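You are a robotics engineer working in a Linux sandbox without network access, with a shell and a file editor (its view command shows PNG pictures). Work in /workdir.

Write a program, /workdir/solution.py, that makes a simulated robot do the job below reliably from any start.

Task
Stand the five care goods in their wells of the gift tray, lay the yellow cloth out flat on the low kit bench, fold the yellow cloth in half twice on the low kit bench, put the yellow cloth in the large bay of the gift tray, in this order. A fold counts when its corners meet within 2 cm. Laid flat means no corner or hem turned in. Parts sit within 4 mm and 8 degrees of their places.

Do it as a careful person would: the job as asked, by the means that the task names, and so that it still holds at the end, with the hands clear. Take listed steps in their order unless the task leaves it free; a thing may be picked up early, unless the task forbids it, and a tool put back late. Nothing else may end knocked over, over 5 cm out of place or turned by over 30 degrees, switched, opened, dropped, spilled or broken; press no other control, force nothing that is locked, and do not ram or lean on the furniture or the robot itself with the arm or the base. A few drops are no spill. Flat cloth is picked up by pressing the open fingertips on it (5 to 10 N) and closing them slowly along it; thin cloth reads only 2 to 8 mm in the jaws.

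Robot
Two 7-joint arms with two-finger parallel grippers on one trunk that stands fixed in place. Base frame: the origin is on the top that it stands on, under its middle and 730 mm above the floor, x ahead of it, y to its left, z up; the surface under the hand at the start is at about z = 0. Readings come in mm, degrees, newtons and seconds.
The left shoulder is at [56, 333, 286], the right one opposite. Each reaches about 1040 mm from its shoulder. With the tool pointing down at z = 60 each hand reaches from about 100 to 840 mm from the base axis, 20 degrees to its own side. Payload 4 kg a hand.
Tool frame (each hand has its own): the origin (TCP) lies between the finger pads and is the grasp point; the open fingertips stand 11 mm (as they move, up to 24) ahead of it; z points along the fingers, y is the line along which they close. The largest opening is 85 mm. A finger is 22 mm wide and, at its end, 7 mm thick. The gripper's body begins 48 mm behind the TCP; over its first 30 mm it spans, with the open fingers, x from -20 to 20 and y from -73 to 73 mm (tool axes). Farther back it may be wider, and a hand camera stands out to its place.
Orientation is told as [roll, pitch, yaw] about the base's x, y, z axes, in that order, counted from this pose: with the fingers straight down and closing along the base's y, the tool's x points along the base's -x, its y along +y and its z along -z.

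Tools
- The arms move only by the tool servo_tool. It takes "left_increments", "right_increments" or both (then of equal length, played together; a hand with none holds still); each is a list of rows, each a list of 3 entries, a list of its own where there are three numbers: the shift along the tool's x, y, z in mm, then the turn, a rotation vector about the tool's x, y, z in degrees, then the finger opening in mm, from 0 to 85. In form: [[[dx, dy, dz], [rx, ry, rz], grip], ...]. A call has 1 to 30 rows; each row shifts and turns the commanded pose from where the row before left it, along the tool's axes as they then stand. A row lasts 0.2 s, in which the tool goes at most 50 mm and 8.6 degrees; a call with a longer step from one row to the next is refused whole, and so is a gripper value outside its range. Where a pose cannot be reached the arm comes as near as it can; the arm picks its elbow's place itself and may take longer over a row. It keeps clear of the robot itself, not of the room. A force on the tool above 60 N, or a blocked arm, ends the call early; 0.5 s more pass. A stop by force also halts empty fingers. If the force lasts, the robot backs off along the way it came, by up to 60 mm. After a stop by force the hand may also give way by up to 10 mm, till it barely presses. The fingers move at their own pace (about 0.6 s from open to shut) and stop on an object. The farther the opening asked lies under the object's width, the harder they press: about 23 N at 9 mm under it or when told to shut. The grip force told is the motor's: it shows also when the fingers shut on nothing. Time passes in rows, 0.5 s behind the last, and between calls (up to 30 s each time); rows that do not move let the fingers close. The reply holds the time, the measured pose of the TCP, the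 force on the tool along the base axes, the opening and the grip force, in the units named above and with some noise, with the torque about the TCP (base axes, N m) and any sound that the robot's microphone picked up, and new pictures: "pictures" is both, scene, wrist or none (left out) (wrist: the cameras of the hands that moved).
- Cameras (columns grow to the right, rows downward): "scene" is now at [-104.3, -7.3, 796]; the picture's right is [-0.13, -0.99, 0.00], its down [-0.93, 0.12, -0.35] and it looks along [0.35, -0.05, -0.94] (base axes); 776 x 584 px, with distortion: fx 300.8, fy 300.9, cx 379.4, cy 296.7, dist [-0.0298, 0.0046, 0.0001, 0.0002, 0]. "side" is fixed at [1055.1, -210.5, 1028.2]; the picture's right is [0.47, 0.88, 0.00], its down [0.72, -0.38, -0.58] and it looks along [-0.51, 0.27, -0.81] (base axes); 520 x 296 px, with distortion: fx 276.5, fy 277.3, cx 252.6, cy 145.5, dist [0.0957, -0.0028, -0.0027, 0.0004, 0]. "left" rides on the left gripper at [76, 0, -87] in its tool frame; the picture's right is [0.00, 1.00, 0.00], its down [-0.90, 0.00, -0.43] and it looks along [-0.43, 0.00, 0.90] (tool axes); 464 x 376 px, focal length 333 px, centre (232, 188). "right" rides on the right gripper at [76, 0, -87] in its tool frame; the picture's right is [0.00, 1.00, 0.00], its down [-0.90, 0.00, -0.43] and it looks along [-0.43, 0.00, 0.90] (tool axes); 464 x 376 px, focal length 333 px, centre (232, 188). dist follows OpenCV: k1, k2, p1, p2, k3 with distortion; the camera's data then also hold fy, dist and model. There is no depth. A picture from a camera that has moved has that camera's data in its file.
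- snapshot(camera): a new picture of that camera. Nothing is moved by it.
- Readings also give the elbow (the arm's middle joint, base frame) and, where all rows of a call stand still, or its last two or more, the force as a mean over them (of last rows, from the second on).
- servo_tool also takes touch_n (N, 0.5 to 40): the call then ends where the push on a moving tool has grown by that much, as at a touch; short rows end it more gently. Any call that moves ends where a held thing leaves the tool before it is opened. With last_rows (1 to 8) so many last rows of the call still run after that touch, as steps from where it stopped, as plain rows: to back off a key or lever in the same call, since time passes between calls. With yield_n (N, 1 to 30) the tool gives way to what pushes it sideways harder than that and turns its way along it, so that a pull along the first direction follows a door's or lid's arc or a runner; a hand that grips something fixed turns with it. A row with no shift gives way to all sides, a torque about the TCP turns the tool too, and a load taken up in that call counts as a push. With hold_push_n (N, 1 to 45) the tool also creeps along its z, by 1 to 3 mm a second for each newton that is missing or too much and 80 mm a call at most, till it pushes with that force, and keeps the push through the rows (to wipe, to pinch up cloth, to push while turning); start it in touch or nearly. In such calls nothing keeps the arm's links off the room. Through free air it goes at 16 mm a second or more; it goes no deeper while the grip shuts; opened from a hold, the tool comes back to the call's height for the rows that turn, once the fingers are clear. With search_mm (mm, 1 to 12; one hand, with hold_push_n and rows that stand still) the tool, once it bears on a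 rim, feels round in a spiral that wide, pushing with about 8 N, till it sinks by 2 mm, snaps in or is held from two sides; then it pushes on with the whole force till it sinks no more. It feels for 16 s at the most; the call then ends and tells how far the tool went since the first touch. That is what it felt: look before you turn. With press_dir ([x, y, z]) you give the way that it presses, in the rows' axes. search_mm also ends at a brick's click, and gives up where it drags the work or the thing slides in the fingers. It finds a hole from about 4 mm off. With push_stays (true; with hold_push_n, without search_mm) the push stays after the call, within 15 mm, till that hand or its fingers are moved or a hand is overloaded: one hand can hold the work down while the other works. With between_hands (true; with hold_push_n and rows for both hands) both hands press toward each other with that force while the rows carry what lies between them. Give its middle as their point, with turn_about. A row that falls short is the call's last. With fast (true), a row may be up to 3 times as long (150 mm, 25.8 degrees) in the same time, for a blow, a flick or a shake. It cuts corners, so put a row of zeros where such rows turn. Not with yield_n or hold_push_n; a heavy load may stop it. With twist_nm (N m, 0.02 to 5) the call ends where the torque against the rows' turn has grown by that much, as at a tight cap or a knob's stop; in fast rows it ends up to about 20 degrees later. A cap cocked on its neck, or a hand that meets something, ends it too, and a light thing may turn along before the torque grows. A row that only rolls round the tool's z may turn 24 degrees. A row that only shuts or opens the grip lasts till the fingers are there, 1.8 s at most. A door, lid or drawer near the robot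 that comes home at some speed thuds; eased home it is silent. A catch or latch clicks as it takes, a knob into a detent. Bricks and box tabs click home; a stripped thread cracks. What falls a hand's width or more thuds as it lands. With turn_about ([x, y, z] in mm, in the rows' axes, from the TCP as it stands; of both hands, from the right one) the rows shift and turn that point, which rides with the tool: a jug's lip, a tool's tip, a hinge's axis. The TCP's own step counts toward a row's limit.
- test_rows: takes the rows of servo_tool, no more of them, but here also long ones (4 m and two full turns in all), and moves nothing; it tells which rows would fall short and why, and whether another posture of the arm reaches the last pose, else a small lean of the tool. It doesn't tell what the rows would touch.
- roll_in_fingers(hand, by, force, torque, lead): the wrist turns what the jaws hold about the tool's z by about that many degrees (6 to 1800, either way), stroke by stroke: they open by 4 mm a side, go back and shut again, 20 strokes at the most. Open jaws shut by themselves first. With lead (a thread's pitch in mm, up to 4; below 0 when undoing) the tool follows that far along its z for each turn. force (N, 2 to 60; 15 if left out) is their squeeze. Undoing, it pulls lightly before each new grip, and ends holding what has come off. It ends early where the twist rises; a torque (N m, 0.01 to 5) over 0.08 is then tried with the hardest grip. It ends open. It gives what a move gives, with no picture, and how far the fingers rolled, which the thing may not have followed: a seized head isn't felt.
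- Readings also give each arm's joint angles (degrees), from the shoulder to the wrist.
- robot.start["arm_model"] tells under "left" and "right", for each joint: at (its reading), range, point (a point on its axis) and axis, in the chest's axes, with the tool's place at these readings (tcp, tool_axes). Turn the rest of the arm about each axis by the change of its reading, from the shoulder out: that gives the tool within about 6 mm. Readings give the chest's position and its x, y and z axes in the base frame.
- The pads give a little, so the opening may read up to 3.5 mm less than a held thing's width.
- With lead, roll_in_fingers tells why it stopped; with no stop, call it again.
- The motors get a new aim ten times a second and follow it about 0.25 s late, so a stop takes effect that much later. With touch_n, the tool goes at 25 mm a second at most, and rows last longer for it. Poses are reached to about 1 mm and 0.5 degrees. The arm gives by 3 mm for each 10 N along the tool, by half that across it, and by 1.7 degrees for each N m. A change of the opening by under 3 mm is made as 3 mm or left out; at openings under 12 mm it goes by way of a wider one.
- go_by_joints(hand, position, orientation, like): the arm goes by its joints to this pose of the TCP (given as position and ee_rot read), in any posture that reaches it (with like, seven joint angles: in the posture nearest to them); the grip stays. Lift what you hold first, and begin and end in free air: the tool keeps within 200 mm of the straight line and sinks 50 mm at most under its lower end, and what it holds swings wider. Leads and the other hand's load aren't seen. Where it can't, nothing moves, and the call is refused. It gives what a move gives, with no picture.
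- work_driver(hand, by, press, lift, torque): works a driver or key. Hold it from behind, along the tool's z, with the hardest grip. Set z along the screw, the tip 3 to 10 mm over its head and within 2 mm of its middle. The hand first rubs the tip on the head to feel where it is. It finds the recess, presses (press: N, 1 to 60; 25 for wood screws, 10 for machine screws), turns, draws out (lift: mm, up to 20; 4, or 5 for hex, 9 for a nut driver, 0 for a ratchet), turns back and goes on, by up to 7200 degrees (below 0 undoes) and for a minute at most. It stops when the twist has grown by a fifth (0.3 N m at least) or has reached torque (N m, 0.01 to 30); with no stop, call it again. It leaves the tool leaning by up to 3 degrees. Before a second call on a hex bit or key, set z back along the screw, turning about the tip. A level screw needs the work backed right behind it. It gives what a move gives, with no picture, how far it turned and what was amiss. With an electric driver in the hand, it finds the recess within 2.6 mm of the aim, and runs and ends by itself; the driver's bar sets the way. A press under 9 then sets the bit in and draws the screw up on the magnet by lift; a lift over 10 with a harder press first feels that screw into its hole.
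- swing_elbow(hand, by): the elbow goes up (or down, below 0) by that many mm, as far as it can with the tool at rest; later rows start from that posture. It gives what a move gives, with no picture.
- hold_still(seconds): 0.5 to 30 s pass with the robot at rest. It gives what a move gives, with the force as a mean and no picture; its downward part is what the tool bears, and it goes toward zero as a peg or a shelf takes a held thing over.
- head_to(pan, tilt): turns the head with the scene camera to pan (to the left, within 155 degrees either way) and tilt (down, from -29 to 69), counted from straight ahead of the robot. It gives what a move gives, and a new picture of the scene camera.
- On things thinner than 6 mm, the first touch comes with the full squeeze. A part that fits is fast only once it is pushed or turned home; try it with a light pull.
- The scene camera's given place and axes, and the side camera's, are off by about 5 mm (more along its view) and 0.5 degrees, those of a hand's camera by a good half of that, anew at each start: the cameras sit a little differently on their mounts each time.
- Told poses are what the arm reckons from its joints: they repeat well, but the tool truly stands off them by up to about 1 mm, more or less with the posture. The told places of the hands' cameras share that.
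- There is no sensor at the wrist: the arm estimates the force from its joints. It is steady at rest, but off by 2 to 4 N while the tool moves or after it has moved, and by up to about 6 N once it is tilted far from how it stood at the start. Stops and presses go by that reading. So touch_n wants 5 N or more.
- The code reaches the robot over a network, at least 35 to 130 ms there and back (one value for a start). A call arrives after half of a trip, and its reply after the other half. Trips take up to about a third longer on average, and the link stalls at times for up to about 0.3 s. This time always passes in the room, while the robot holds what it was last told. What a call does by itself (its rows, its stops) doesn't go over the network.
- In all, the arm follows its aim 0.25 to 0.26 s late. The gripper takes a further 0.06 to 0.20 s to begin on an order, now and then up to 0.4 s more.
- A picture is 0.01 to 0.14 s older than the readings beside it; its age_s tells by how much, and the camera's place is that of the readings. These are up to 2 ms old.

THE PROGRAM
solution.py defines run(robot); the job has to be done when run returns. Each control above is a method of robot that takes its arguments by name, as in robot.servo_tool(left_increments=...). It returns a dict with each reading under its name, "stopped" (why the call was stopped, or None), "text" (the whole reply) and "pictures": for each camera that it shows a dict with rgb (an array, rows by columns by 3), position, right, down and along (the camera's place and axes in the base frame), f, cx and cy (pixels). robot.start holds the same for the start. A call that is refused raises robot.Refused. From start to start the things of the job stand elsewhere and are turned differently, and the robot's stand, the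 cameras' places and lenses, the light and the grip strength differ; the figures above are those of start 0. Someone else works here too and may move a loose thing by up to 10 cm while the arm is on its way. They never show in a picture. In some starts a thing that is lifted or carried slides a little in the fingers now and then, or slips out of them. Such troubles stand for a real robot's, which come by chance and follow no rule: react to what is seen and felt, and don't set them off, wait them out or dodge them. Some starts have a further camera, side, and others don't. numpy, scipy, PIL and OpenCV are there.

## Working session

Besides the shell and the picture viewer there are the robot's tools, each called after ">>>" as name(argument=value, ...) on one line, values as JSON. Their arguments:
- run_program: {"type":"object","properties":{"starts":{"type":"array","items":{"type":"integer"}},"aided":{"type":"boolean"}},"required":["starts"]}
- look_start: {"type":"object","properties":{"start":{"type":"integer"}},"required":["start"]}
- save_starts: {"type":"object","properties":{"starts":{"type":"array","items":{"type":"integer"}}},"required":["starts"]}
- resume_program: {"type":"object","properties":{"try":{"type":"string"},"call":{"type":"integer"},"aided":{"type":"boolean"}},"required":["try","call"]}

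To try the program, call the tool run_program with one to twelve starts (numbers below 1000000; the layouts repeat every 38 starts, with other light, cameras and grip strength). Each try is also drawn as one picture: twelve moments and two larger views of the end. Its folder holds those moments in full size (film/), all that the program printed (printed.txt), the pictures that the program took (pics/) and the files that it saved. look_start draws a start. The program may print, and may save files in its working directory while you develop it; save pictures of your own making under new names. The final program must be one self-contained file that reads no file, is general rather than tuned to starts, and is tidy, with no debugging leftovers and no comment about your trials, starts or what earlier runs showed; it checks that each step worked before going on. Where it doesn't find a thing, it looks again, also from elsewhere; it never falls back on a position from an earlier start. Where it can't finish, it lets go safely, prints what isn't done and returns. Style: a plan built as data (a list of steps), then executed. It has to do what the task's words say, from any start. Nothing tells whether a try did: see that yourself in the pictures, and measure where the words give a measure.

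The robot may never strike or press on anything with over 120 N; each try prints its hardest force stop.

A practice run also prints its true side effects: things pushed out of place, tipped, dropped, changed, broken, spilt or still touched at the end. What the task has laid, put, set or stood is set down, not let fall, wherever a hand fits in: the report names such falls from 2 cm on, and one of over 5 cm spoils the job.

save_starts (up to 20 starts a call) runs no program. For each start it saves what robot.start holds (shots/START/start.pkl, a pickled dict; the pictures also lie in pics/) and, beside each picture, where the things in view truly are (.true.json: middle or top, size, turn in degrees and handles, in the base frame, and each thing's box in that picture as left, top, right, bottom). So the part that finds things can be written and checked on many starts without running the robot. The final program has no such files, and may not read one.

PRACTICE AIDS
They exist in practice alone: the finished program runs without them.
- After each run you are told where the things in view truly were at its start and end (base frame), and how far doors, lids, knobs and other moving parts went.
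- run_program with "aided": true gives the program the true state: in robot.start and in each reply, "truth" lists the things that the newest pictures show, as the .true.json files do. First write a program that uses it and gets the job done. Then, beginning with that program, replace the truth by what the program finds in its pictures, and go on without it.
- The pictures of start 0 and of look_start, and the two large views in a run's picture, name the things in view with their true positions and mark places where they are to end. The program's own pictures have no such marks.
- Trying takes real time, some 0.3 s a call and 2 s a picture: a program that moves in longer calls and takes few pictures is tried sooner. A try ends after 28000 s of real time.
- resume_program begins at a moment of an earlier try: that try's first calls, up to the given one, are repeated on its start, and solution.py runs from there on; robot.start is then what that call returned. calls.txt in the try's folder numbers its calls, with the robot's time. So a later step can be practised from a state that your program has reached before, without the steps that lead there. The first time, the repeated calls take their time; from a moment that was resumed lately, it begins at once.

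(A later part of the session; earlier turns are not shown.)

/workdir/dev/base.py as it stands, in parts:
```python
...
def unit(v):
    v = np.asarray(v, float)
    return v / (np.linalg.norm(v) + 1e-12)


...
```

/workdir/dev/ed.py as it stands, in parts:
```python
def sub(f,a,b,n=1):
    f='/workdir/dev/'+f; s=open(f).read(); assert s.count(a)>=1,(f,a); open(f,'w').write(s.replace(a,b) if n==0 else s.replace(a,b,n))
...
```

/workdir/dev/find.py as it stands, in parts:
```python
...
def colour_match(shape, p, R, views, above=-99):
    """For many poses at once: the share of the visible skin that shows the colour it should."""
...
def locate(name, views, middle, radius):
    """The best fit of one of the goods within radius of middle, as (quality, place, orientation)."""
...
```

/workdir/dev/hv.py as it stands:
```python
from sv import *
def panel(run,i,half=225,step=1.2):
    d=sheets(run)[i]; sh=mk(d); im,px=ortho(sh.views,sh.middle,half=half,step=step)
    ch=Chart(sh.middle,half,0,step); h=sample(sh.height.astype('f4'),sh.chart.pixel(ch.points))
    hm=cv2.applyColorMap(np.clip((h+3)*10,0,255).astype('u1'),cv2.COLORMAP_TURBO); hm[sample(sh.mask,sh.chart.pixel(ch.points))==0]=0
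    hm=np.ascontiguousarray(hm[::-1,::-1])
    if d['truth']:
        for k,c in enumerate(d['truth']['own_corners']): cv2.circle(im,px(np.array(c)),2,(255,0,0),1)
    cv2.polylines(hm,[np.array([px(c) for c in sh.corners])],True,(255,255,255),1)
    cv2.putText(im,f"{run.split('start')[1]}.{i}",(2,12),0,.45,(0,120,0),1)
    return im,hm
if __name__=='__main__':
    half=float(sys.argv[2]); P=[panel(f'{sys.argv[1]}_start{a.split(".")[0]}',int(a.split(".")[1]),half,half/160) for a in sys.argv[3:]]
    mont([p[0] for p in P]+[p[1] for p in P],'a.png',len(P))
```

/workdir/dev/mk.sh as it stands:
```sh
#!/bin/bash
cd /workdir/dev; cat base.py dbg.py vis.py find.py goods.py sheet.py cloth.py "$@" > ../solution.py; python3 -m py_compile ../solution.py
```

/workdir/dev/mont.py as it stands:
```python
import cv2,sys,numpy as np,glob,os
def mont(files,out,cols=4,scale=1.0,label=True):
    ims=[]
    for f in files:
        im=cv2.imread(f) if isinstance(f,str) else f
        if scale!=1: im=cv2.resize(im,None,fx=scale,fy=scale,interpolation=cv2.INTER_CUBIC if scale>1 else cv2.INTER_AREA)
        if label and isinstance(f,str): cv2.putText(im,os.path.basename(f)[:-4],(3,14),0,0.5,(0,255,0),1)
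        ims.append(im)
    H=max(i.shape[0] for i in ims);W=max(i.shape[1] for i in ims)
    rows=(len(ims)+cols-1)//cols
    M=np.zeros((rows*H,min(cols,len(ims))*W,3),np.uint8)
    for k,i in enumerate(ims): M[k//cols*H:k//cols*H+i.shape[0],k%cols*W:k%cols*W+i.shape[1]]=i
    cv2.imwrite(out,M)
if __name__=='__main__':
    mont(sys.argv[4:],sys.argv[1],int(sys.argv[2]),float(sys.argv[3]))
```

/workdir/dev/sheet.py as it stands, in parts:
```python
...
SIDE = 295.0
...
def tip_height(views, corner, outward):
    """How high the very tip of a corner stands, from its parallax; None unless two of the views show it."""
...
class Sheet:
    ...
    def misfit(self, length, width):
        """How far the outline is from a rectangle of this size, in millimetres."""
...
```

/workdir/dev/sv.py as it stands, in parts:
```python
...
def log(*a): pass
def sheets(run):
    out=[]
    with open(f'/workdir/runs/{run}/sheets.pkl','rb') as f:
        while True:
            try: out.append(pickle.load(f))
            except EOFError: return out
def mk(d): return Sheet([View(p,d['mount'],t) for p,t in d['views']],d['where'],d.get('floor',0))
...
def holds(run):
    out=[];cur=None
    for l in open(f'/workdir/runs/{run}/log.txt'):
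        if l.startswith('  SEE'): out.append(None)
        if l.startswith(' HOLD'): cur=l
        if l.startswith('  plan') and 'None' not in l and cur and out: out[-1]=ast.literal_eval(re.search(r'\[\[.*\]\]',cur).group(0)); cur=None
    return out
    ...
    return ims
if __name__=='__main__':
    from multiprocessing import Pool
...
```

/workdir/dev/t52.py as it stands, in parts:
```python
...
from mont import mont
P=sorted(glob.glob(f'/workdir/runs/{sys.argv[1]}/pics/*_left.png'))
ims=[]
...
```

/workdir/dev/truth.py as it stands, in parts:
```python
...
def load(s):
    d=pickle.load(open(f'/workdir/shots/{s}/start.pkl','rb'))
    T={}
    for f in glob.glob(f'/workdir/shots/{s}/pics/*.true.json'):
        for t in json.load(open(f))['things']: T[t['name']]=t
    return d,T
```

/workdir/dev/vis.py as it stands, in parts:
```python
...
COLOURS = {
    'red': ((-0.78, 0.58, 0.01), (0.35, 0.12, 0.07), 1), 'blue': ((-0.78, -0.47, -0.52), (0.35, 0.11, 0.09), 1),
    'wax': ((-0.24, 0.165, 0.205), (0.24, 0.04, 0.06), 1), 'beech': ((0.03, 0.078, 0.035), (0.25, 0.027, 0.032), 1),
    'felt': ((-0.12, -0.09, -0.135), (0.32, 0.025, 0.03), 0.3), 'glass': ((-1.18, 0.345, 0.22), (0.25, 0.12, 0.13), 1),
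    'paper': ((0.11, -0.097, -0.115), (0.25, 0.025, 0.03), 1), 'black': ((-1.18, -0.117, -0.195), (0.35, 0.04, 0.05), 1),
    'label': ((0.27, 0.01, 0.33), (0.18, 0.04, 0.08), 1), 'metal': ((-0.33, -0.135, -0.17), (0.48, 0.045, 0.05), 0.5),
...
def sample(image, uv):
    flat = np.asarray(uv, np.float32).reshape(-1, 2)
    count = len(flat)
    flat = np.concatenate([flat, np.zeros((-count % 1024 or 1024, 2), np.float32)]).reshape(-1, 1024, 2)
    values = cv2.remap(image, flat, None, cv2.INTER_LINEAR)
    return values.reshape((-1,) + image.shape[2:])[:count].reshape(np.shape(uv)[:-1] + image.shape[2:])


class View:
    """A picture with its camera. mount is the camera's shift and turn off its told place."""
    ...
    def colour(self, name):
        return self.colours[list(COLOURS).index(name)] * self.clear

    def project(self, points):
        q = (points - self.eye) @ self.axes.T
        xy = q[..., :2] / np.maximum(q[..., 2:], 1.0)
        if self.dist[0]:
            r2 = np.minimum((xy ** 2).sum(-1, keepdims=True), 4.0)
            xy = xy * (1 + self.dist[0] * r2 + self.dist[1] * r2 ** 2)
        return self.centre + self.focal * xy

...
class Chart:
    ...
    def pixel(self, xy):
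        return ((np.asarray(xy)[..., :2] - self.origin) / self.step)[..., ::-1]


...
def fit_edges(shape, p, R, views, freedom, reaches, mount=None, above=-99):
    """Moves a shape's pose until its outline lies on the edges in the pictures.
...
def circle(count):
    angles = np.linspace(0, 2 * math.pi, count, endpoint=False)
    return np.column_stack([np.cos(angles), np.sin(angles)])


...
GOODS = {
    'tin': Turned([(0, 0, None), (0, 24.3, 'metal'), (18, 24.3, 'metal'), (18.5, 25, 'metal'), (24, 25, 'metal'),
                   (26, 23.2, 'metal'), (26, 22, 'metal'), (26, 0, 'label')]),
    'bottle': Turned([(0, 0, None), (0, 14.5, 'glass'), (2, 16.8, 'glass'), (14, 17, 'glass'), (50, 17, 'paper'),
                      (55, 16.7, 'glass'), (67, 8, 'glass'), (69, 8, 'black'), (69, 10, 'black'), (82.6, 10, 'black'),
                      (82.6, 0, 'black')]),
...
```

```bash
cd /workdir/dev; cat find.py; sed -n 1,140p vis.py
```

```text
# ---------------------------------------------------------------- finding the goods

MARK = {'tin': 'label', 'bottle': 'glass', 'dauber': 'beech', 'stick': 'blue', 'block': 'red'}


def colour_match(shape, p, R, views, above=-99):
    """For many poses at once: the share of the visible skin that shows the colour it should."""
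    points, normals, colours = shape.skin
    doubtful = np.where(colours == list(COLOURS).index('metal'), 0.1, 1.0).astype(np.float32)
    spots = (p[:, None] + points @ R.transpose(0, 2, 1)).astype(np.float32)
    doubtful = doubtful * (spots[..., 2] > above)
    total, shown = np.zeros(len(p)), np.zeros(len(p))
    for view in views:
        rows, columns = view.clear.shape
        uv = np.rint(view.project(spots)).astype(int)
        u, v = uv[..., 0].clip(0, columns - 1), uv[..., 1].clip(0, rows - 1)
        toward = np.einsum('nji,nj->ni', R, view.eye - p)
        facing = np.maximum(toward @ normals.T / np.linalg.norm(toward, axis=1, keepdims=True), 0) * doubtful
        facing /= facing.sum(1, keepdims=True) + 1e-6
        total += (facing * view.clear[v, u] * view.colours[colours, v, u]).sum(1)
        shown += (facing * view.clear[v, u]).sum(1)
    return total / (shown + 0.15 * len(views))


def likely_places(name, views, middle, radius, count):
    """Places on the bench round middle where the pictures agree on the thing's colours."""
    ticks = np.arange(-radius, radius + 1, 5.0)
    grid = np.stack(np.meshgrid(ticks + middle[0], ticks + middle[1], np.arange(10, GOODS[name].height + 20, 12), indexing='ij'), -1)
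    total, shown = 0, 0
    for view in views:
        uv = view.project(grid)
        blur = 0.35 * GOODS[name].radius * view.focal[0] / np.linalg.norm(view.eye - at(middle, 20))
        mark = cv2.GaussianBlur(view.colour(MARK[name]), (0, 0), blur)
        total = total + view.shows(uv) * np.sqrt(sample(mark, uv))
        shown = shown + view.shows(uv)
    heat, places = (total / (shown + 0.3 * len(views))).max(-1), []
    while len(places) < count and heat.max() > 0.08:
        places.append(grid[np.unravel_index(heat.argmax(), heat.shape)][0, :2])
        heat[np.linalg.norm(grid[:, :, 0, :2] - places[-1], axis=-1) < 25 + GOODS[name].height / 4] = 0
    return places


def search_pose(shape, place, views):
    """The best poses by colour near a place: one each for standing, leaning and lying."""
    rng, count = np.random.default_rng(0), 500
    found = []
    for low, high in ((0, 12), (12, 65), (85, 95)):
        pose = np.column_stack([rng.normal(place, 0.18 * shape.height, (count, 2)), rng.choice([0.0, 0, 9, 9, 18], count),
                                rng.uniform(low, high, count), rng.uniform(0, 360, (count, 2))])
        for spread in (1, 0.6, 0.35, 0.2, 0):
            pose[:, 2], pose[:, 3] = pose[:, 2].clip(0, 45), pose[:, 3].clip(low - 1, high)
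            if not shape.round and high > 20:
                pose[:, 5] = 90 * np.rint(pose[:, 5] / 90)
            R = Rotation.from_euler('ZYZ', pose[:, [4, 3, 5]], degrees=True).as_matrix()
            p = np.column_stack([pose[:, :2], pose[:, 2] - (R[:, 2] @ shape.hull.T).min(1)])
            order = np.argsort(-colour_match(shape, p, R, views))
            pose = np.repeat(pose[order[:15]], 10, 0)
            pose[np.arange(150) % 10 > 0] += spread * rng.normal(0, [4, 4, 4, 8, 15, 15], (135, 6))
        found.append((p[order[0]], R[order[0]]))
    return found


def refine(shape, p, R, views, freedom=(4, 4, 4, 10, 10, 10), reaches=(4, 3, 2, 1.5), above=-99):
    """Fits a pose to the edges. Returns how good it is (0 to 1), and the pose."""
    p, R, support = fit_edges(shape, p, R, views, freedom, reaches, above=above)
    sunk = max(0.0, -(p[2] + (shape.hull @ R[2]).min()) - 2)
    return support * math.sqrt(colour_match(shape, p[None], R[None], views, above)[0]) / (1 + sunk / 10), p, R


def settle_upright(shape, fit, views):
    """A thing that hardly leans stands quite upright."""
    quality, p, R = fit
    if R[2, 2] < math.cos(math.radians(7.5)):
        return fit
    fits = [refine(shape, p + UP * z, turn([0, 0, heading(R[:, 0])]), views, (2, 2, 2, 0.01, 0.01, 5), (2, 1.5)) for z in (0, -7, 7)]
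    return max(fits, key=lambda fit: fit[0])


def settle_block(best, views):
    """Tells the block's sides from its top by their width, and its foot by the pale felt."""
    shape, (_, p, R) = GOODS['block'], best
    level = turn([0, 0, heading(R[:, 1]) - 90])
    poses = [(p, R @ turn([0, 90, 0]))] + [(at(p, z), level @ turn([0, 90 * (z in (13, 22)), 0])) for z in (15, 24, 13, 22)]
    quality, p, R = max([best] + [refine(shape, *pose, views) for pose in poses], key=lambda fit: fit[0])
    ring, normals = frame(12.5, 24.5, 4)
    redness = []
    for end in (-1, 1):
        points, values = p + np.column_stack([ring, np.full(len(ring), 13.0 * end)]) @ R.T, []
        for view in views:
            uv = view.project(points)
            seen = view.shows(uv) & (normals @ (unit(view.eye - p) @ R)[:2] > 0.5)
            values += list(sample(view.tint, uv[seen]) @ [0.3, 1, 1])
        redness.append(np.mean(values) if len(values) > 5 else np.nan)
    upside_down = R[2, 2] < 0 if abs(R[2, 2]) > 0.6 else redness[1] < redness[0]
    return quality, p, R @ turn([0, 180, 0]) if upside_down else R


def locate(name, views, middle, radius):
    """The best fit of one of the goods within radius of middle, as (quality, place, orientation)."""
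    shape = GOODS[name]
    guesses = [pose for place in likely_places(name, views, middle, radius, 4) for pose in search_pose(shape, place, views)]
    if not guesses:
        return 0.0, None, None
    match = colour_match(shape, *map(np.array, zip(*guesses)), views)
    fits = [refine(shape, p, R, views) for (p, R), m in zip(guesses, match) if m >= 0.5 * match.max()]
    best = max(fits, key=lambda fit: fit[0])
    best = refine(shape, *best[1:], views)
    return settle_upright(shape, best if shape.round else settle_block(best, views), views)


def find_tray(views, bench, middle, half, step):
    """The tray's rough pose, from the pattern of its red rim and dark insert, as (likeness, place, orientation)."""
    chart = Chart(middle, half + 200, 22, step)
    image, shown = chart.paint(views, lambda v: np.clip(v.tint[..., 1] - 0.25 * v.tint[..., 0], -0.05, 0.3))
    image = np.where((shown > 0) & (bench.inset(chart.points) > 20), image, 0.02).astype(np.float32)
    grid, margin = Chart((0, 0), 200, 0, step).points[..., :2], int(200 / step)
    best = (-1,)
    for yaw in range(0, 360, 3):
        x, y = np.abs(grid @ way(yaw)), grid @ way(yaw + 90)
        out = np.maximum(x - Tray.HALF[0], np.abs(y) - Tray.HALF[1])
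        pattern = np.maximum(np.exp(-((out + 4) / 6) ** 2), 0.7 * (out < 0) * (y < Tray.SPLIT))
        pattern = (out < 16) * (pattern - pattern[out < 16].mean())
        match = cv2.matchTemplate(image, (pattern / np.abs(pattern).sum()).astype(np.float32), cv2.TM_CCORR)
        if match.max() > best[0]:
            i, j = np.unravel_index(match.argmax(), match.shape)
            best = match.max(), at(chart.points[i + margin, j + margin], 0), turn([0, 0, yaw])
    return best


def find_board(views, middle, half, step):
    """The board as a solid, or None."""
    chart = Chart(middle, half, 9, step)
    mask = chart.paint(views, lambda v: v.colour('board'))[0] > 0.35
    patch = largest_patch(cv2.morphologyEx(mask.astype(np.uint8), cv2.MORPH_OPEN, np.ones((3, 3))))
    if patch is None or cv2.contourArea(patch) * step ** 2 < 5000:
        return None
    centre, size, yaw = cv2.minAreaRect(chart.place(patch).astype(np.float32))
    return Solid(at(centre, 4.5), turn([0, 0, yaw]), (size[0] + step, size[1] + step, 9))


def find_bench(scene):
    """The bench that the robot stands on, as a solid."""
    chart = Chart((250, 0), 900, 0, 6)
    mask = chart.paint([scene], lambda v: sum(v.colour(c) for c in ('bench', 'bay', 'cloth')) * (v.tint[..., 0] > -0.4))[0] > 0.5
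    mask = cv2.morphologyEx(mask.astype(np.uint8), cv2.MORPH_OPEN, np.ones((5, 5)))
    patch = largest_patch(cv2.morphologyEx(mask, cv2.MORPH_CLOSE, np.ones((9, 9))))
    centre, size, yaw = cv2.minAreaRect(chart.place(patch).astype(np.float32))
    return Solid(at(centre, -400), turn([0, 0, yaw]), (*size, 800))


# ---------------------------------------------------------------- pictures

# Colours against the bench's: log brightness, log red/green, log green/blue; their spreads; how common they are.
COLOURS = {
    'red': ((-0.78, 0.58, 0.01), (0.35, 0.12, 0.07), 1), 'blue': ((-0.78, -0.47, -0.52), (0.35, 0.11, 0.09), 1),
    'wax': ((-0.24, 0.165, 0.205), (0.24, 0.04, 0.06), 1), 'beech': ((0.03, 0.078, 0.035), (0.25, 0.027, 0.032), 1),
    'felt': ((-0.12, -0.09, -0.135), (0.32, 0.025, 0.03), 0.3), 'glass': ((-1.18, 0.345, 0.22), (0.25, 0.12, 0.13), 1),
    'paper': ((0.11, -0.097, -0.115), (0.25, 0.025, 0.03), 1), 'black': ((-1.18, -0.117, -0.195), (0.35, 0.04, 0.05), 1),
    'label': ((0.27, 0.01, 0.33), (0.18, 0.04, 0.08), 1), 'metal': ((-0.33, -0.135, -0.17), (0.48, 0.045, 0.05), 0.5),
    'cloth': ((-0.16, 0.065, 0.5), (0.3, 0.04, 0.1), 6), 'rim': ((-0.37, 0.277, 0.14), (0.25, 0.045, 0.055), 3),
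    'bench': ((-0.05, 0.0, 0.0), (0.27, 0.02, 0.03), 25), 'bay': ((0.16, -0.031, -0.01), (0.2, 0.02, 0.03), 6),
    'board': ((-0.16, -0.213, -0.203), (0.25, 0.027, 0.03), 10), 'insert': ((-0.83, 0.09, -0.055), (0.25, 0.04, 0.05), 2),
    'floor': ((-1.03, 0.145, 0.055), (0.3, 0.06, 0.07), 10), 'other': ((-0.5, 0.05, 0.05), (0.8, 0.3, 0.3), 4)}


def sample(image, uv):
    flat = np.asarray(uv, np.float32).reshape(-1, 2)
    count = len(flat)
    flat = np.concatenate([flat, np.zeros((-count % 1024 or 1024, 2), np.float32)]).reshape(-1, 1024, 2)
    values = cv2.remap(image, flat, None, cv2.INTER_LINEAR)
    return values.reshape((-1,) + image.shape[2:])[:count].reshape(np.shape(uv)[:-1] + image.shape[2:])


class View:
    """A picture with its camera. mount is the camera's shift and turn off its told place."""

    def __init__(self, picture, mount=None, tool=None):
        self.rgb = np.asarray(picture['rgb'], np.float32)
        self.focal = np.array([picture['f'], picture.get('fy', picture['f'])])
        self.centre = np.array([picture['cx'], picture['cy']])
        self.dist = picture.get('dist', [0, 0])
        self.told = (np.array(picture['position'], float),
                     Rotation.from_matrix([picture['right'], picture['down'], picture['along']]).as_matrix())
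        self.remount(np.zeros(6) if mount is None else mount)
        self.clear = np.zeros(self.rgb.shape[:2], np.uint8)
        self.clear[2:-2, 2:-2] = 1
        self.fingers = self.finger_mask(*tool) if tool else 0 * self.clear
        self.clear[self.fingers > 0] = 0
        self.tone = np.sqrt(cv2.GaussianBlur(self.rgb, (0, 0), 0.7) / self.rgb.mean((0, 1)) + 0.05)

    def remount(self, mount):
        eye, axes = self.told
        self.eye, self.axes = eye + mount[:3] @ axes, turn(mount[3:]).T @ axes

    def finger_mask(self, p, R, width):
        tip, mask = tip_length(width), 0 * self.clear
        for side in (1, -1):
            rings = ((tip + 1.5, 12.5, -1.5, 9), (tip - 38, 13, -1.5, 13), (tip - 62, 16, -4, 26))
            points = [[x * half, side * (width / 2 + y), z] for z, half, *ys in rings for y in ys for x in (1, -1)]
            uv = self.project(p + np.array(points) @ R.T)
            cv2.fillConvexPoly(mask, cv2.convexHull(uv.round().astype(np.int32)), 1)
        return mask

    def tint(self):
        """Brightness and two colour ratios of each pixel, against those of the bench."""
        level = cv2.GaussianBlur(self.rgb, (0, 0), 0.9)
        c = np.log(level + 4) + 0.22 * (level / 255) ** 4
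        tint = np.dstack([c[..., 1], c[..., 0] - c[..., 1], c[..., 1] - c[..., 2]])
        seen, grey = tint[self.clear > 0], tint[cv2.erode(self.fingers, np.ones((17, 17))) > 0]
        bench = np.array([np.percentile(seen[:, 0], 75), 0.175, 0.255])
        if len(grey) > 500:
            bench[1:] = np.median(grey[grey[:, 0] <= np.median(grey[:, 0]), 1:], 0) + [0.07, 0.155]
        seen = seen[seen[:, 0] > np.percentile(seen[:, 0], 95) - 0.6]
        ticks = np.linspace(-0.6, 0.6, 121)
        counts = np.histogram2d(*(seen[:, 1:] - bench[1:]).T, bins=121, range=[[-0.605, 0.605]] * 2)[0] / len(seen)
        grid = np.stack(np.meshgrid(ticks, ticks, indexing='ij'), -1)
        usual = sum(np.exp(-0.5 * (((grid - COLOURS[c][0][1:]) / COLOURS[c][1][1:]) ** 2).sum(-1)) * share
                    for c, share in (('bench', 1), ('bay', 0.3), ('board', 0.6), ('cloth', 0.15), ('rim', 0.1)))
        fit = cv2.filter2D(counts, -1, np.log(1 + 30 * usual), borderType=cv2.BORDER_CONSTANT) - (grid ** 2).sum(-1) / 0.2 ** 2
        bench[1:] += grid[np.unravel_index(fit.argmax(), fit.shape)]
        alike = seen[np.linalg.norm(seen[:, 1:] - bench[1:], axis=1) < 0.04]
        if len(alike) > 0.04 * self.clear.size:
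            bench = np.median(alike, 0)
        return tint - bench.astype(np.float32)

    def colours(self):
        """The chance of each of the known colours at each pixel."""
        odds = [np.float32(share / np.prod(spread)) * (1 + (((self.tint - np.float32(mean)) / np.float32(spread)) ** 2).sum(-1) / 8) ** -5.5
                for mean, spread, share in COLOURS.values()]
        return np.array(odds) / sum(odds)

    def colour(self, name):
        return self.colours[list(COLOURS).index(name)] * self.clear

    def project(self, points):
        q = (points - self.eye) @ self.axes.T
        xy = q[..., :2] / np.maximum(q[..., 2:], 1.0)
        if self.dist[0]:
            r2 = np.minimum((xy ** 2).sum(-1, keepdims=True), 4.0)
            xy = xy * (1 + self.dist[0] * r2 + self.dist[1] * r2 ** 2)
        return self.centre + self.focal * xy

    def shows(self, uv):
        return sample(self.clear, uv) > 0

    def ground(self, uv, z):
        """Where the rays through these pixels of a hand camera meet the height z."""
        rays = np.column_stack([(uv - self.centre) / self.focal, np.ones(len(uv))]) @ self.axes
        return (self.eye + rays * ((z - self.eye[2]) / rays[:, 2:]))[:, :2]

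    def edges(self, uv, normal, reach):
        """How far along each normal the clearest edge lies, in pixels, and its strength.

        Over a long reach the whole outline is shifted as one."""
        steps = np.arange(-reach - 1, reach + 1.01, 0.5)
        line = uv[:, None] + steps[:, None] * normal[:, None]
        side = normal[:, None, ::-1] * [1, -1]
        tone = (sample(self.tone, line) + sample(self.tone, line + side) + sample(self.tone, line - side)) / 3
        change = tone[:, 2:] - tone[:, :-2]
        grey = change.mean(-1)
        slope = np.sqrt(grey ** 2 + 6 * ((change - grey[..., None]) ** 2).sum(-1))
        n = np.arange(len(uv))
        if reach > 4:
            grid = np.mgrid[-reach:reach + 1, -reach:reach + 1].reshape(2, -1).T
            shifts = grid[np.linalg.norm(grid, axis=1) <= reach] @ normal.T
            under = slope[n, np.rint(2 * (shifts + reach) + 1).astype(int)]
            best = np.sqrt(under).sum(1).argmax()
            return shifts[best], under[best]
        peak = (slope[:, 1:-1] >= slope[:, :-2]) & (slope[:, 1:-1] >= slope[:, 2:])
        worth = peak * np.sqrt(slope[:, 1:-1]) * np.exp(-0.5 * (steps[2:-2] / reach) ** 2)
        best = worth.argmax(1) + 1
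        a, b, c = slope[n, best - 1], slope[n, best], slope[n, best + 1]
        shift = steps[best + 1] + 0.25 * np.clip((a - c) / np.minimum(a - 2 * b + c, -1e-9), -1, 1)
        return shift, b * peak.any(1)


class Chart:
    """A square piece of a level plane as an array, indexed by x and y."""

    def __init__(self, middle, half, z, step):
        ticks = np.arange(-half, half + 0.1, step)
        self.step, self.origin = step, np.asarray(middle[:2], float) - half
        self.points = np.stack(np.meshgrid(ticks + middle[0], ticks + middle[1], [z], indexing='ij'), -1)[:, :, 0]

    def paint(self, views, layer):
        """The mean over the views of layer(view), and how many of them show each point."""
```

```bash
cd /workdir/dev; python3 - <<'E'
import cv2
from mont import mont
mont([cv2.imread(f'/workdir/runs/041_start120/pics/{n:03d}_left.png') for n in (4,8,10,12,13,14,15,16) if cv2.imread(f'/workdir/runs/041_start120/pics/{n:03d}_left.png') is not None][:4],'a.png',4)
E
sed -n 165,258p vis.py; sed -n 288,380p vis.py
```

```text
    """Moves a shape's pose until its outline lies on the edges in the pictures.

    freedom: expected error of the shift (base axes) and of the turn; with mount, the camera's too.
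    Returns the pose and the share of the outline that has an edge on it."""
    p, moved, support = np.array(p, float), np.zeros(12), 0.0
    sigma = np.concatenate([freedom, [3, 3, 3, 0.4, 0.4, 0.12] if mount is not None else [1e-4] * 6])
    for reach in reaches:
        slopes, shifts, strengths = [], [], []
        for view in views:
            points, tangents = shape.outline((view.eye - p) @ R)
            points, tangents = points @ R.T, tangents @ R.T
            uv = view.project(p + points)
            along = view.project(p + points + 0.1 * tangents) - uv
            normal = along[:, ::-1] * [1, -1] / (np.linalg.norm(along, axis=1, keepdims=True) + 1e-9)
            seen = view.shows(uv + (reach + 1) * normal) & view.shows(uv - (reach + 1) * normal) & (p[2] + points[:, 2] > above)
            if not seen.any():
                continue
            points, uv, normal = points[seen], uv[seen], normal[seen]
            shift, strength = view.edges(uv, normal, reach)
            q = (p + points - view.eye) @ view.axes.T
            g = np.column_stack([normal, -(normal * q[:, :2]).sum(1) / q[:, 2]]) * view.focal[0] / q[:, 2:]
            pull = g @ view.axes
            slopes.append(np.hstack([pull, np.radians(np.cross(points, pull)), -g, -np.radians(np.cross(q, g))]))
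            shifts.append(shift)
            strengths.append(strength)
        if not slopes:
            break
        J, shift = np.vstack(slopes), np.concatenate(shifts)
        strength = np.clip(np.concatenate(strengths) / 0.04, 0, 1)
        step = np.zeros(12)
        for scale in (reach, reach / 2, reach / 4, reach / 4):
            weight = strength / (1 + ((shift - J @ step) / scale) ** 2) ** 2
            step = np.linalg.solve(J.T * weight @ J + np.diag(sigma ** -2.0), J.T @ (weight * shift) - moved / sigma ** 2)
        moved += step
        p, R = p + step[:3], turn(step[3:6]) @ R
        support = float(np.mean(strength * np.exp(-0.5 * ((shift - J @ step) / 0.8) ** 2)))
        if mount is not None:
            mount += step[6:]
            for view in views:
                view.remount(mount)
    return p, R, support


# ---------------------------------------------------------------- shapes

def circle(count):
    angles = np.linspace(0, 2 * math.pi, count, endpoint=False)
    return np.column_stack([np.cos(angles), np.sin(angles)])


def frame(half_a, half_b, step):
    """Points round a rectangle, clear of its corners, and their outward normals."""
    points, normals = [], []
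    for n in ([1, 0], [-1, 0], [0, 1], [0, -1]):
        length = (half_b if n[0] else half_a) - 3
        for t in np.linspace(-length, length, int(2 * length / step) + 2):
            points.append([n[0] * half_a + abs(n[1]) * t, n[1] * half_b + abs(n[0]) * t])
            normals.append(n)
    return np.array(points), np.array(normals, float)


class Solid:
    """A box or an upright cylinder in its own frame, to keep clear of."""

    def __init__(self, p, R, size, round=False):
        self.p, self.R, self.half, self.round = np.asarray(p, float), R, np.array(size) / 2, round

    def distance(self, points):
        q = np.abs((points - self.p) @ self.R)
        if self.round:
            q[..., 0], q[..., 1] = np.hypot(q[..., 0], q[..., 1]), 0
        q -= self.half
        return np.linalg.norm(np.maximum(q, 0), axis=-1) + np.minimum(q.max(-1), 0)

    def inset(self, points):
        """How far points lie inside a level box, seen from above."""
        return (self.half[:2] - np.abs((np.asarray(points)[..., :2] - self.p[:2]) @ self.R[:2, :2])).min(-1)


class Heap:
    """The crumpled cloth, to keep clear of."""

    def __init__(self, chart, mask):
        mask = mask.astype(np.uint8)
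        self.chart = chart
        self.outside = chart.step * (cv2.distanceTransform(1 - mask, cv2.DIST_L2, 3) - cv2.distanceTransform(mask, cv2.DIST_L2, 3))
        self.p = chart.points[mask > 0].mean(0)
        self.half = np.ptp(chart.points[mask > 0], axis=0) / 2 + 30

    def distance(self, points):
        outside = sample(self.outside, self.chart.pixel(points).clip(0, len(self.outside) - 1))
        return 4 + np.maximum(outside, 0.7 * (points[..., 2] - np.clip(14 - outside, 14, 60)))


class Turned:
    """A round thing; its profile is a list of (height, radius, colour of the stretch up to there)."""
    round = True

    def __init__(self, profile):
        heights, self.radii = np.array([row[:2] for row in profile], float).T
        self.height, self.radius = heights.max(), self.radii.max()
        self.size = np.array([2 * self.radius, 2 * self.radius, self.height])
        self.heights = heights - self.height / 2
        self.colours = [row[2] for row in profile[1:]]
        steps = np.column_stack([np.diff(self.heights), -np.diff(self.radii)])
        self.lengths = np.linalg.norm(steps, axis=1)
        self.normals = steps / self.lengths[:, None]
        self.hull = np.vstack([np.column_stack([r * circle(16), np.full(16, z)]) for z, r in zip(self.heights, self.radii) if r])
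        points, normals, colours = [], [], []
        spacing = math.sqrt(self.radius * (self.radius + self.height)) / 5
        for i, colour in enumerate(self.colours):
            count = max(1, round(self.lengths[i] / spacing))
            for t in (np.arange(count) + 0.5) / count:
                z, r = (np.interp(i + t, np.arange(len(profile)), v) for v in (self.heights, self.radii))
                ring = circle(max(1, round(2 * math.pi * r * self.lengths[i] / count / spacing ** 2))) @ turn([0, 0, 137 * len(points)])[:2, :2]
                points += [[r * x, r * y, z] for x, y in ring]
                normals += [[self.normals[i, 0] * x, self.normals[i, 0] * y, self.normals[i, 1]] for x, y in ring]
                colours += [colour] * len(ring)
        self.skin = np.array(points), np.array(normals), np.array([list(COLOURS).index(c) for c in colours])

    def outline(self, eye):
        points, tangents = [], []
        for i, (out, up) in enumerate(self.normals):
            z, r = self.heights[i], self.radii[i]
            if i:
                ring = circle(int(2.2 * r) + 8)
                ahead = np.column_stack([ring @ eye[:2] - r, np.full(len(ring), eye[2] - z)])
                below, above = ahead @ self.normals[i - 1] > 0, ahead @ self.normals[i] > 0
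                ring = ring[(below | above) if self.colours[i - 1] != self.colours[i] else (below != above)]
                points += [[r * x, r * y, z] for x, y in ring]
                tangents += [[-y, x, 0] for x, y in ring]
            cosine = (r * out - (eye[2] - z) * up) / (out * np.linalg.norm(eye[:2]) + 1e-9)
            if abs(cosine) < 1:
                count = int(self.lengths[i] / 3)
                for side in (1, -1):
                    x, y = way(heading(eye) + side * math.degrees(math.acos(cosine)))
                    tangent = np.array([-up * x, -up * y, out])
                    points += [[r * x, r * y, z] + tangent * self.lengths[i] * (k + 0.5) / count for k in range(count)]
                    tangents += [tangent] * count
        points, tangents = np.array(points), np.array(tangents)
        rays = points[:, None] + np.arange(3, self.height, 3)[:, None] * unit(eye)
        walls = np.interp(rays[..., 2], self.heights + 1e-6 * np.arange(len(self.heights)), self.radii)
        free = (np.linalg.norm(rays[..., :2], axis=-1) > walls - 0.7).all(1)
        return points[free], tangents[free]


class Box:
    """A block, longest along its y, with its edges eased by a millimetre."""
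    round = False

    def __init__(self, size, colour):
        self.size = np.array(size, float)
        self.height, self.radius = size[2], math.hypot(size[0], size[1]) / 2
        signs = np.array([[x, y, z] for x in (1, -1) for y in (1, -1) for z in (1, -1)])
        self.hull = np.vstack([signs * (self.size / 2 - 1 + np.eye(3)[k]) for k in range(3)])
        points, normals = [], []
        for n in np.vstack([np.eye(3), -np.eye(3)]):
            ticks = [[half * n[k]] if n[k] else np.linspace(3 - half, half - 3, int(half / 4) + 1) for k, half in enumerate(self.size / 2)]
            face = np.stack(np.meshgrid(*ticks), -1).reshape(-1, 3)
            points += list(face)
            normals += [n] * len(face)
        self.skin = np.array(points), np.array(normals), np.full(len(points), list(COLOURS).index(colour))

    def outline(self, eye):
        axes = np.linalg.svd(eye[None])[2]
        q = (self.hull - eye) @ axes.T
        corners = self.hull[cv2.convexHull((1000 * q[:, 1:] / q[:, :1]).astype(np.float32), returnPoints=False)[:, 0]]
        points, tangents = [], []
        for a, b in zip(corners, np.roll(corners, 1, 0)):
            count = int(np.linalg.norm(b - a) / 2.5)
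            points += [a + (b - a) * (k + 1) / (count + 1) for k in range(count)]
            tangents += [unit(b - a)] * count
        return np.array(points), np.array(tangents)


TRAY = Tray()
GOODS = {
    'tin': Turned([(0, 0, None), (0, 24.3, 'metal'), (18, 24.3, 'metal'), (18.5, 25, 'metal'), (24, 25, 'metal'),
                   (26, 23.2, 'metal'), (26, 22, 'metal'), (26, 0, 'label')]),
    'bottle': Turned([(0, 0, None), (0, 14.5, 'glass'), (2, 16.8, 'glass'), (14, 17, 'glass'), (50, 17, 'paper'),
                      (55, 16.7, 'glass'), (67, 8, 'glass'), (69, 8, 'black'), (69, 10, 'black'), (82.6, 10, 'black'),
                      (82.6, 0, 'black')]),
    'dauber': Turned([(0, 0, None), (0, 14.7, 'felt'), (7, 15, 'felt'), (14, 15, 'beech'), (21, 8, 'beech'), (29, 8, 'beech'),
                      (37, 13, 'beech'), (47, 13, 'beech'), (53, 7, 'beech'), (53, 0, 'beech')]),
    'stick': Turned([(0, 0, None), (0, 7.3, 'wax'), (1, 8, 'wax'), (6.3, 8, 'wax'), (33.6, 8.1, 'blue'), (38.7, 8, 'wax'),
                     (47, 4, 'wax'), (47, 0, 'wax')]),
    'block': Box((26, 50, 30), 'red')}[ WARN:0@0.046] global loadsave.cpp:275 findDecoder imread_('/workdir/runs/041_start120/pics/012_left.png'): can't open/read file: check file path/integrity
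[ WARN:0@0.069] global loadsave.cpp:275 findDecoder imread_('/workdir/runs/041_start120/pics/015_left.png'): can't open/read file: check file path/integrity
```

View /workdir/dev/a.png

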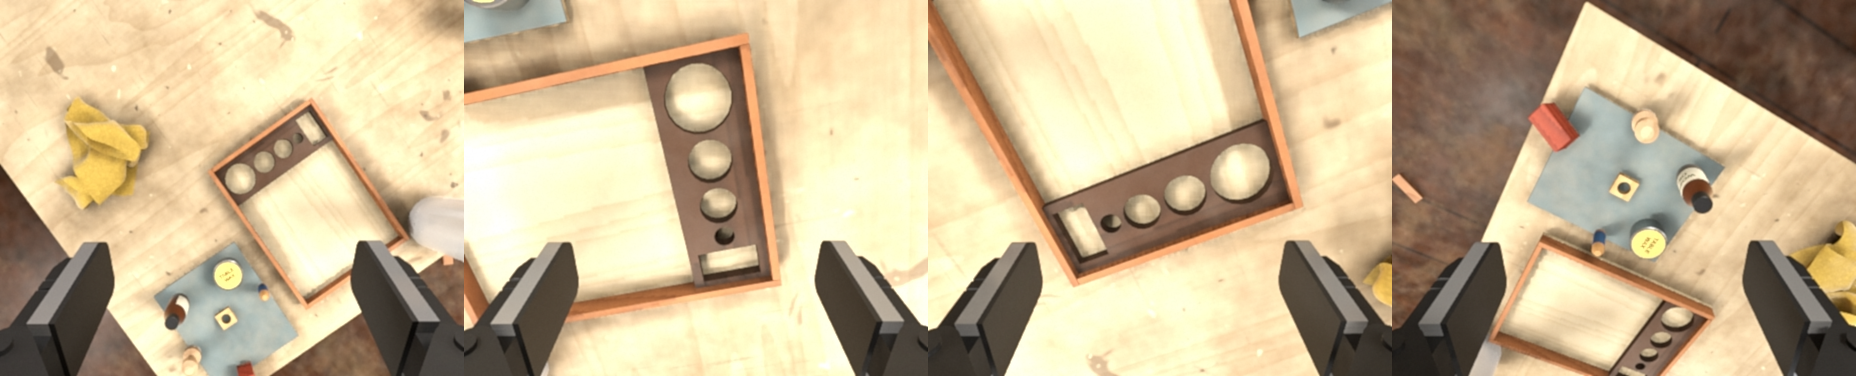

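```bash
cd /workdir/dev; export OMP_NUM_THREADS=1; cat truth.py | head -30; cat > t73.py <<'E'
from sv import *
import json,os
from PIL import Image
def pic(f):
    j=json.load(open(f.replace('.png','.json'))); j=dict(j); j['rgb']=np.array(Image.open(f).convert('RGB')); return j
if __name__=='__main__':
  print(json.load(open('/workdir/runs/041_start120/pics/004_left.json')))
  for d in sorted(glob.glob('/workdir/runs/04[01]_start*')):
    f=sorted(glob.glob(d+'/pics/*_left.png'))[3]; im=np.array(Image.open(f).convert('RGB')).reshape(-1,3)
    q=[l.split()[3] for l in open(d+'/log.txt') if l.startswith('note tin')][:6]; q2=[l.split()[3] for l in open(d+'/log.txt') if l.startswith('note dauber')][:6]
    print(os.path.basename(d),np.percentile(im,70,0),*q,'|',*q2)
E
python3 t73.py; ls ../runs/041_start120/pics/*left.png | head -20 | xargs -n1 basename | tr '\n' ' '
```

```text
import pickle,json,glob
def load(s):
    d=pickle.load(open(f'/workdir/shots/{s}/start.pkl','rb'))
    T={}
    for f in glob.glob(f'/workdir/shots/{s}/pics/*.true.json'):
        for t in json.load(open(f))['things']: T[t['name']]=t
    return d,T
{'position': [422.0, 303.8, 577.7], 'right': [-0.9853, -0.1706, -0.0026], 'down': [-0.1705, 0.9841, 0.0512], 'along': [-0.0062, 0.0509, -0.9987], 'f': 333.3, 'cx': 232.0, 'cy': 188.0, 'age_s': 0.044}
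040_start100 [179. 155. 125.] 0.5 0.4 0.5 0.3 0.3 0.2 | 0.6 0.5 0.6 0.1 0.6 0.6
040_start107 [173. 154. 128.] 0.5 0.4 0.4 0.3 0.3 0.3 | 0.5 0.5 0.4 0.4 0.4 0.4
040_start111 [158. 144. 122.] 0.4 0.5 0.4 0.4 0.4 | 0.5 0.5 0.6 0.6 0.6 0.6
040_start77 [185. 155. 122.] 0.4 0.3 0.3 0.3 0.3 0.3 | 0.5 0.5 0.4 0.4 0.4 0.4
040_start78 [164. 143. 112.] 0.4 0.3 0.3 0.5 0.3 0.3 | 0.5 0.4 0.4 0.4 0.4 0.4
040_start81 [168. 147. 119.] 0.4 0.4 0.3 0.3 0.3 0.3 | 0.6 0.5 0.4 0.4 0.4 0.4
040_start85 [156. 134. 111.] 0.5 0.3 0.4 0.3 0.3 | 0.6 0.5 0.5 0.4 0.5 0.4
040_start86 [196. 176. 147.] 0.5 0.4 0.5 0.3 0.3 0.3 | 0.6 0.5 0.6 0.5 0.4 0.4
040_start89 [179. 173. 149.] 0.4 0.4 0.4 0.2 0.2 0.3 | 0.6 0.5 0.6 0.6 0.4 0.4
040_start91 [193. 168. 130.] 0.3 0.3 0.3 0.3 0.3 0.3 | 0.5 0.5 0.4 0.3 0.3 0.3
040_start94 [177. 163. 138.] 0.4 0.5 0.5 0.5 0.3 0.3 | 0.6 0.5 0.4 0.4 0.4 0.4
040_start96 [167. 138. 106.] 0.4 0.5 0.4 0.3 0.3 0.3 | 0.5 0.5 0.4 0.4 0.4 0.4
041_start114 [161. 136. 102.] 0.5 0.4 0.4 0.4 0.3 0.3 | 0.6 0.5 0.6 0.6 0.6 0.6
041_start117 [165. 143. 111.] 0.4 0.4 0.3 0.3 0.4 0.3 | 0.5 0.5 0.4 0.4 0.4 0.4
041_start118 [165. 139. 102.] 0.5 0.5 0.4 0.4 0.4 0.4 | 0.5 0.5 0.5 0.5 0.4
041_start120 [254. 227. 181.] 0.2 0.1 0.2 0.3 0.2 0.2 | 0.2 0.2 0.3 0.2 0.3 0.2
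041_start125 [202. 178. 142.] 0.4 0.4 0.5 0.4 0.4 0.3 | 0.6 0.5 0.5 0.4 0.4 0.5
041_start130 [233. 203. 164.] 0.3 0.4 0.4 0.3 0.3 0.3 | 0.6 0.5 0.6 0.5 0.6 0.4
041_start133 [170. 159. 135.] 0.5 0.4 0.3 0.3 0.3 0.3 | 0.5 0.5 0.5 0.4 0.4 0.4
041_start135 [167. 143. 115.] 0.5 0.5 0.4 0.4 0.4 0.3 | 0.6 0.6 0.6 0.6 0.6 0.6
041_start137 [159. 129. 101.] 0.4 0.5 0.3 0.3 0.3 0.3 | 0.5 0.5 0.4 0.4 0.4 0.4
041_start140 [190. 173. 136.] 0.5 0.4 0.4 0.3 0.3 0.3 | 0.6 0.6 0.4 0.4 0.4 0.4
041_start142 [206. 179. 147.] 0.4 0.4 0.4 0.4 0.4 0.2 | 0.5 0.5 0.6 0.5 0.6 0.5
041_start147 [177. 160. 137.] 0.4 0.4 0.3 0.3 0.3 0.3 | 0.6 0.6 0.5 0.4 0.4 0.4
000_left.png 002_left.png 004_left.png 005_left.png 007_left.png 008_left.png 010_left.png 011_left.png 013_left.png 014_left.png 016_left.png 017_left.png 019_left.png 020_left.png 022_left.png 023_left.png 025_left.png 026_left.png 028_left.png 029_left.png 
```

```bash
cd /workdir/dev; export OMP_NUM_THREADS=1; cat > t74.py <<'E'
from t73 import *
import sv
CAM=np.array([[0,1,0],[-0.903,0,-0.43],[-0.43,0,0.903]])
def vw(run,n,mount):
    j=pic(f'/workdir/runs/{run}/pics/{n:03d}_left.png'); R=np.array([j['right'],j['down'],j['along']]).T@CAM
    return View(j,np.array(mount),(np.array(j['position'])-R@[76,0,-87],R,85))
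def views(run,k0,k1):
    ns=sorted(int(os.path.basename(f)[:3]) for f in glob.glob(f'/workdir/runs/{run}/pics/*_left.png'))
    m=[l for l in open(f'/workdir/runs/{run}/log.txt') if l.startswith('tray')][0]; m=ast.literal_eval(m[m.rindex('['):])
    return [vw(run,n,m) for n in ns[k0:k1]]
if __name__=='__main__':
  for run,tin,dau in (('041_start120',[399,472,22],[436,624,36]),('041_start130',[493,487,20],[399,634,36]),('041_start114',[458,497,22],[375,619,36])):
    V=views(run,7,11); print(run)
    for v in V:
        a=v.project(np.array(tin)+np.column_stack([17*circle(20),np.full(20,13)])); b=v.project(np.array(dau)+np.column_stack([5*circle(20),np.full(20,24)]))
        print('  ',np.median(sample(v.rgb,a),0),np.median(sample(v.tint,a),0).round(2),np.median(sample(v.colour('label'),a)).round(2),'|',np.median(sample(v.rgb,b),0),np.median(sample(v.tint,b),0).round(2),np.median(sample(v.colour('beech'),b)).round(2))
    for n,p in (('tin',tin),('dauber',dau)):
        q,Q,s=fit_edges(GOODS[n],np.array(p,float),np.eye(3),V,(1,1,1,1,1,1),(3,2,1.5)); print('  ',n,'support',round(s,2),'match',colour_match(GOODS[n],q[None],Q[None],V).round(2),'locate',[np.round(x,2) for x in locate(n,V,np.array(p),200)[:2]])
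E
python3 t74.py
```

```text
041_start120
   [254.98438 254.8125  162.06836] [ 0.3  -0.2   0.33] 0.03 | [255.      254.73486 206.95898] [ 0.29 -0.2   0.04] 0.0
   [255.      254.86572 153.82568] [ 0.3  -0.19  0.39] 0.05 | [255.      252.5664  200.14648] [ 0.26 -0.15  0.06] 0.0
   [254.75635 254.5625  172.10059] [ 0.32 -0.2   0.25] 0.03 | [255.      238.64258 186.2622 ] [ 0.19 -0.07  0.06] 0.0
   [254.9165  254.83057 164.40625] [ 0.3  -0.21  0.31] 0.02 | [254.66602 248.70898 195.15137] [ 0.25 -0.16  0.06] 0.0
   tin support 0.57 match [0.11] locate [np.float64(0.19), array([398.85, 473.06,  23.25])]
   dauber support 0.63 match [0.25] locate [np.float64(0.25), array([436.21, 623.79,  36.34])]
041_start130
   [251.17285 218.95459 137.26758] [0.03 0.01 0.23] 0.48 | [255.      224.24219 177.49707] [0.14 0.02 0.05] 0.04
   [246.00195 220.04785 162.01562] [ 0.16 -0.01  0.11] 0.12 | [254.625   221.32422 176.24219] [0.16 0.05 0.04] 0.45
   [233.7334  201.71387 119.53516] [0.14 0.03 0.32] 0.68 | [253.95117 217.1084  173.22461] [0.21 0.08 0.03] 0.9
   [246.0039  211.96729 126.46777] [0.07 0.04 0.35] 0.33 | [255.      224.64746 177.55078] [0.15 0.04 0.06] 0.15
   tin support 0.46 match [0.29] locate [np.float64(0.34), array([492.88, 486.67,  18.97])]
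   dauber support 0.82 match [0.48] locate [np.float64(0.57), array([398.71, 633.68,  35.  ])]
041_start114
   [219.39648 185.23047  99.1875 ] [0.17 0.04 0.35] 0.63 | [220.73047 180.19531 132.06934] [0.13 0.08 0.04] 0.92
   [204.11719 171.45605  91.34863] [0.17 0.04 0.35] 0.67 | [208.41797 171.00684 125.875  ] [0.15 0.07 0.03] 0.87
   [219.89697 185.75    103.64111] [0.21 0.04 0.32] 0.78 | [224.8003  185.12842 137.94385] [0.19 0.08 0.03] 0.88
   [204.7539  171.87695  91.81641] [0.17 0.03 0.35] 0.66 | [208.42188 169.62695 124.45361] [0.13 0.08 0.04] 0.89
   tin support 0.65 match [0.52] locate [np.float64(0.47), array([457.88, 496.75,  22.58])]
   dauber support 0.81 match [0.46] locate [np.float64(0.56), array([375.52, 618.71,  35.97])]
```

```bash
cd /workdir/dev; export OMP_NUM_THREADS=1; cat ed.py; python3 - <<'E'
from ed import *
sub('vis.py','''        """The chance of each of the known colours at each pixel."""
        odds = [np.float32(share / np.prod(spread)) * (1 + (((self.tint - np.float32(mean)) / np.float32(spread)) ** 2).sum(-1) / 8) ** -5.5
                for mean, spread, share in COLOURS.values()]
''','''        """The chance of each of the known colours at each pixel; an overexposed pixel's true tint may be higher than it seems."""
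        burnt, odds = cv2.GaussianBlur(self.rgb, (0, 0), 0.9)[..., [1, 0, 1]] > 249, []
        for mean, spread, share in COLOURS.values():
            off = (self.tint - np.float32(mean)) / np.float32(spread)
            off[burnt & (off < 0)] *= 0.15
            odds.append(np.float32(share / np.prod(spread)) * (1 + (off ** 2).sum(-1) / 8) ** -5.5)
''')
E
./mk.sh main.py; python3 t74.py; python3 - <<'E'
from sv import *
for r,i in (('041_start120',6),('041_start120',14),('041_start120',15),('041_start120',16)):
    d=sheets(r)[i]; sh=mk(d); print(r,i,round(sh.share,2),np.round(sh.misfit(SIDE-8,SIDE-8),1),[ (lambda h: h and round(h))(tip_height(sh.views,c,unit(c-sh.middle))) for c in sh.corners], [v.rgb.mean((0,1)).round() for v in sh.views][0])
E
python3 hv.py 041 225 120.5 120.6 120.7 120.14
```

```text
def sub(f,a,b,n=1):
    f='/workdir/dev/'+f; s=open(f).read(); assert s.count(a)>=1,(f,a); open(f,'w').write(s.replace(a,b) if n==0 else s.replace(a,b,n))
def between(f,a,b,new):
    f='/workdir/dev/'+f; s=open(f).read(); i=s.index(a); j=s.index(b,i) if b else len(s); open(f,'w').write(s[:i]+new+s[j:])
041_start120
   [254.98438 254.8125  162.06836] [ 0.3  -0.2   0.33] 0.6 | [255.      254.73486 206.95898] [ 0.29 -0.2   0.04] 0.04
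   [255.      254.86572 153.82568] [ 0.3  -0.19  0.39] 0.53 | [255.      252.5664  200.14648] [ 0.26 -0.15  0.06] 0.09
   [254.75635 254.5625  172.10059] [ 0.32 -0.2   0.25] 0.6 | [255.      238.64258 186.2622 ] [ 0.19 -0.07  0.06] 0.1
   [254.9165  254.83057 164.40625] [ 0.3  -0.21  0.31] 0.6 | [254.66602 248.70898 195.15137] [ 0.25 -0.16  0.06] 0.08
   tin support 0.57 match [0.47] locate [np.float64(0.39), array([398.7 , 473.17,  23.01])]
   dauber support 0.63 match [0.29] locate [np.float64(0.35), array([435.16, 625.52,  36.11])]
041_start130
   [251.17285 218.95459 137.26758] [0.03 0.01 0.23] 0.46 | [255.      224.24219 177.49707] [0.14 0.02 0.05] 0.2
   [246.00195 220.04785 162.01562] [ 0.16 -0.01  0.11] 0.1 | [254.625   221.32422 176.24219] [0.16 0.05 0.04] 0.59
   [233.7334  201.71387 119.53516] [0.14 0.03 0.32] 0.68 | [253.95117 217.1084  173.22461] [0.21 0.08 0.03] 0.89
   [246.0039  211.96729 126.46777] [0.07 0.04 0.35] 0.33 | [255.      224.64746 177.55078] [0.15 0.04 0.06] 0.37
   tin support 0.46 match [0.28] locate [np.float64(0.33), array([492.86, 486.77,  18.89])]
   dauber support 0.82 match [0.49] locate [np.float64(0.57), array([398.71, 633.68,  35.  ])]
041_start114
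   [219.39648 185.23047  99.1875 ] [0.17 0.04 0.35] 0.63 | [220.73047 180.19531 132.06934] [0.13 0.08 0.04] 0.92
   [204.11719 171.45605  91.34863] [0.17 0.04 0.35] 0.67 | [208.41797 171.00684 125.875  ] [0.15 0.07 0.03] 0.87
   [219.89697 185.75    103.64111] [0.21 0.04 0.32] 0.78 | [224.8003  185.12842 137.94385] [0.19 0.08 0.03] 0.88
   [204.7539  171.87695  91.81641] [0.17 0.03 0.35] 0.66 | [208.42188 169.62695 124.45361] [0.13 0.08 0.04] 0.89
   tin support 0.65 match [0.52] locate [np.float64(0.47), array([457.88, 496.75,  22.58])]
   dauber support 0.81 match [0.46] locate [np.float64(0.56), array([375.52, 618.71,  35.97])]
041_start120 6 0.97 [4.7 4.5 6.5] [None, 0, 4, -1] [219. 196. 135.]
041_start120 14 0.97 [6.  2.4 2.5] [-5, -6, -1, -1] [227. 220. 157.]
041_start120 15 0.49 [143.6   1.9   2.6] [None, 4, 5, -1] [228. 204. 147.]
041_start120 16 0.24 [158.8  10.5   8.2] [-2, 3, None, 15] [234. 219. 164.]
```

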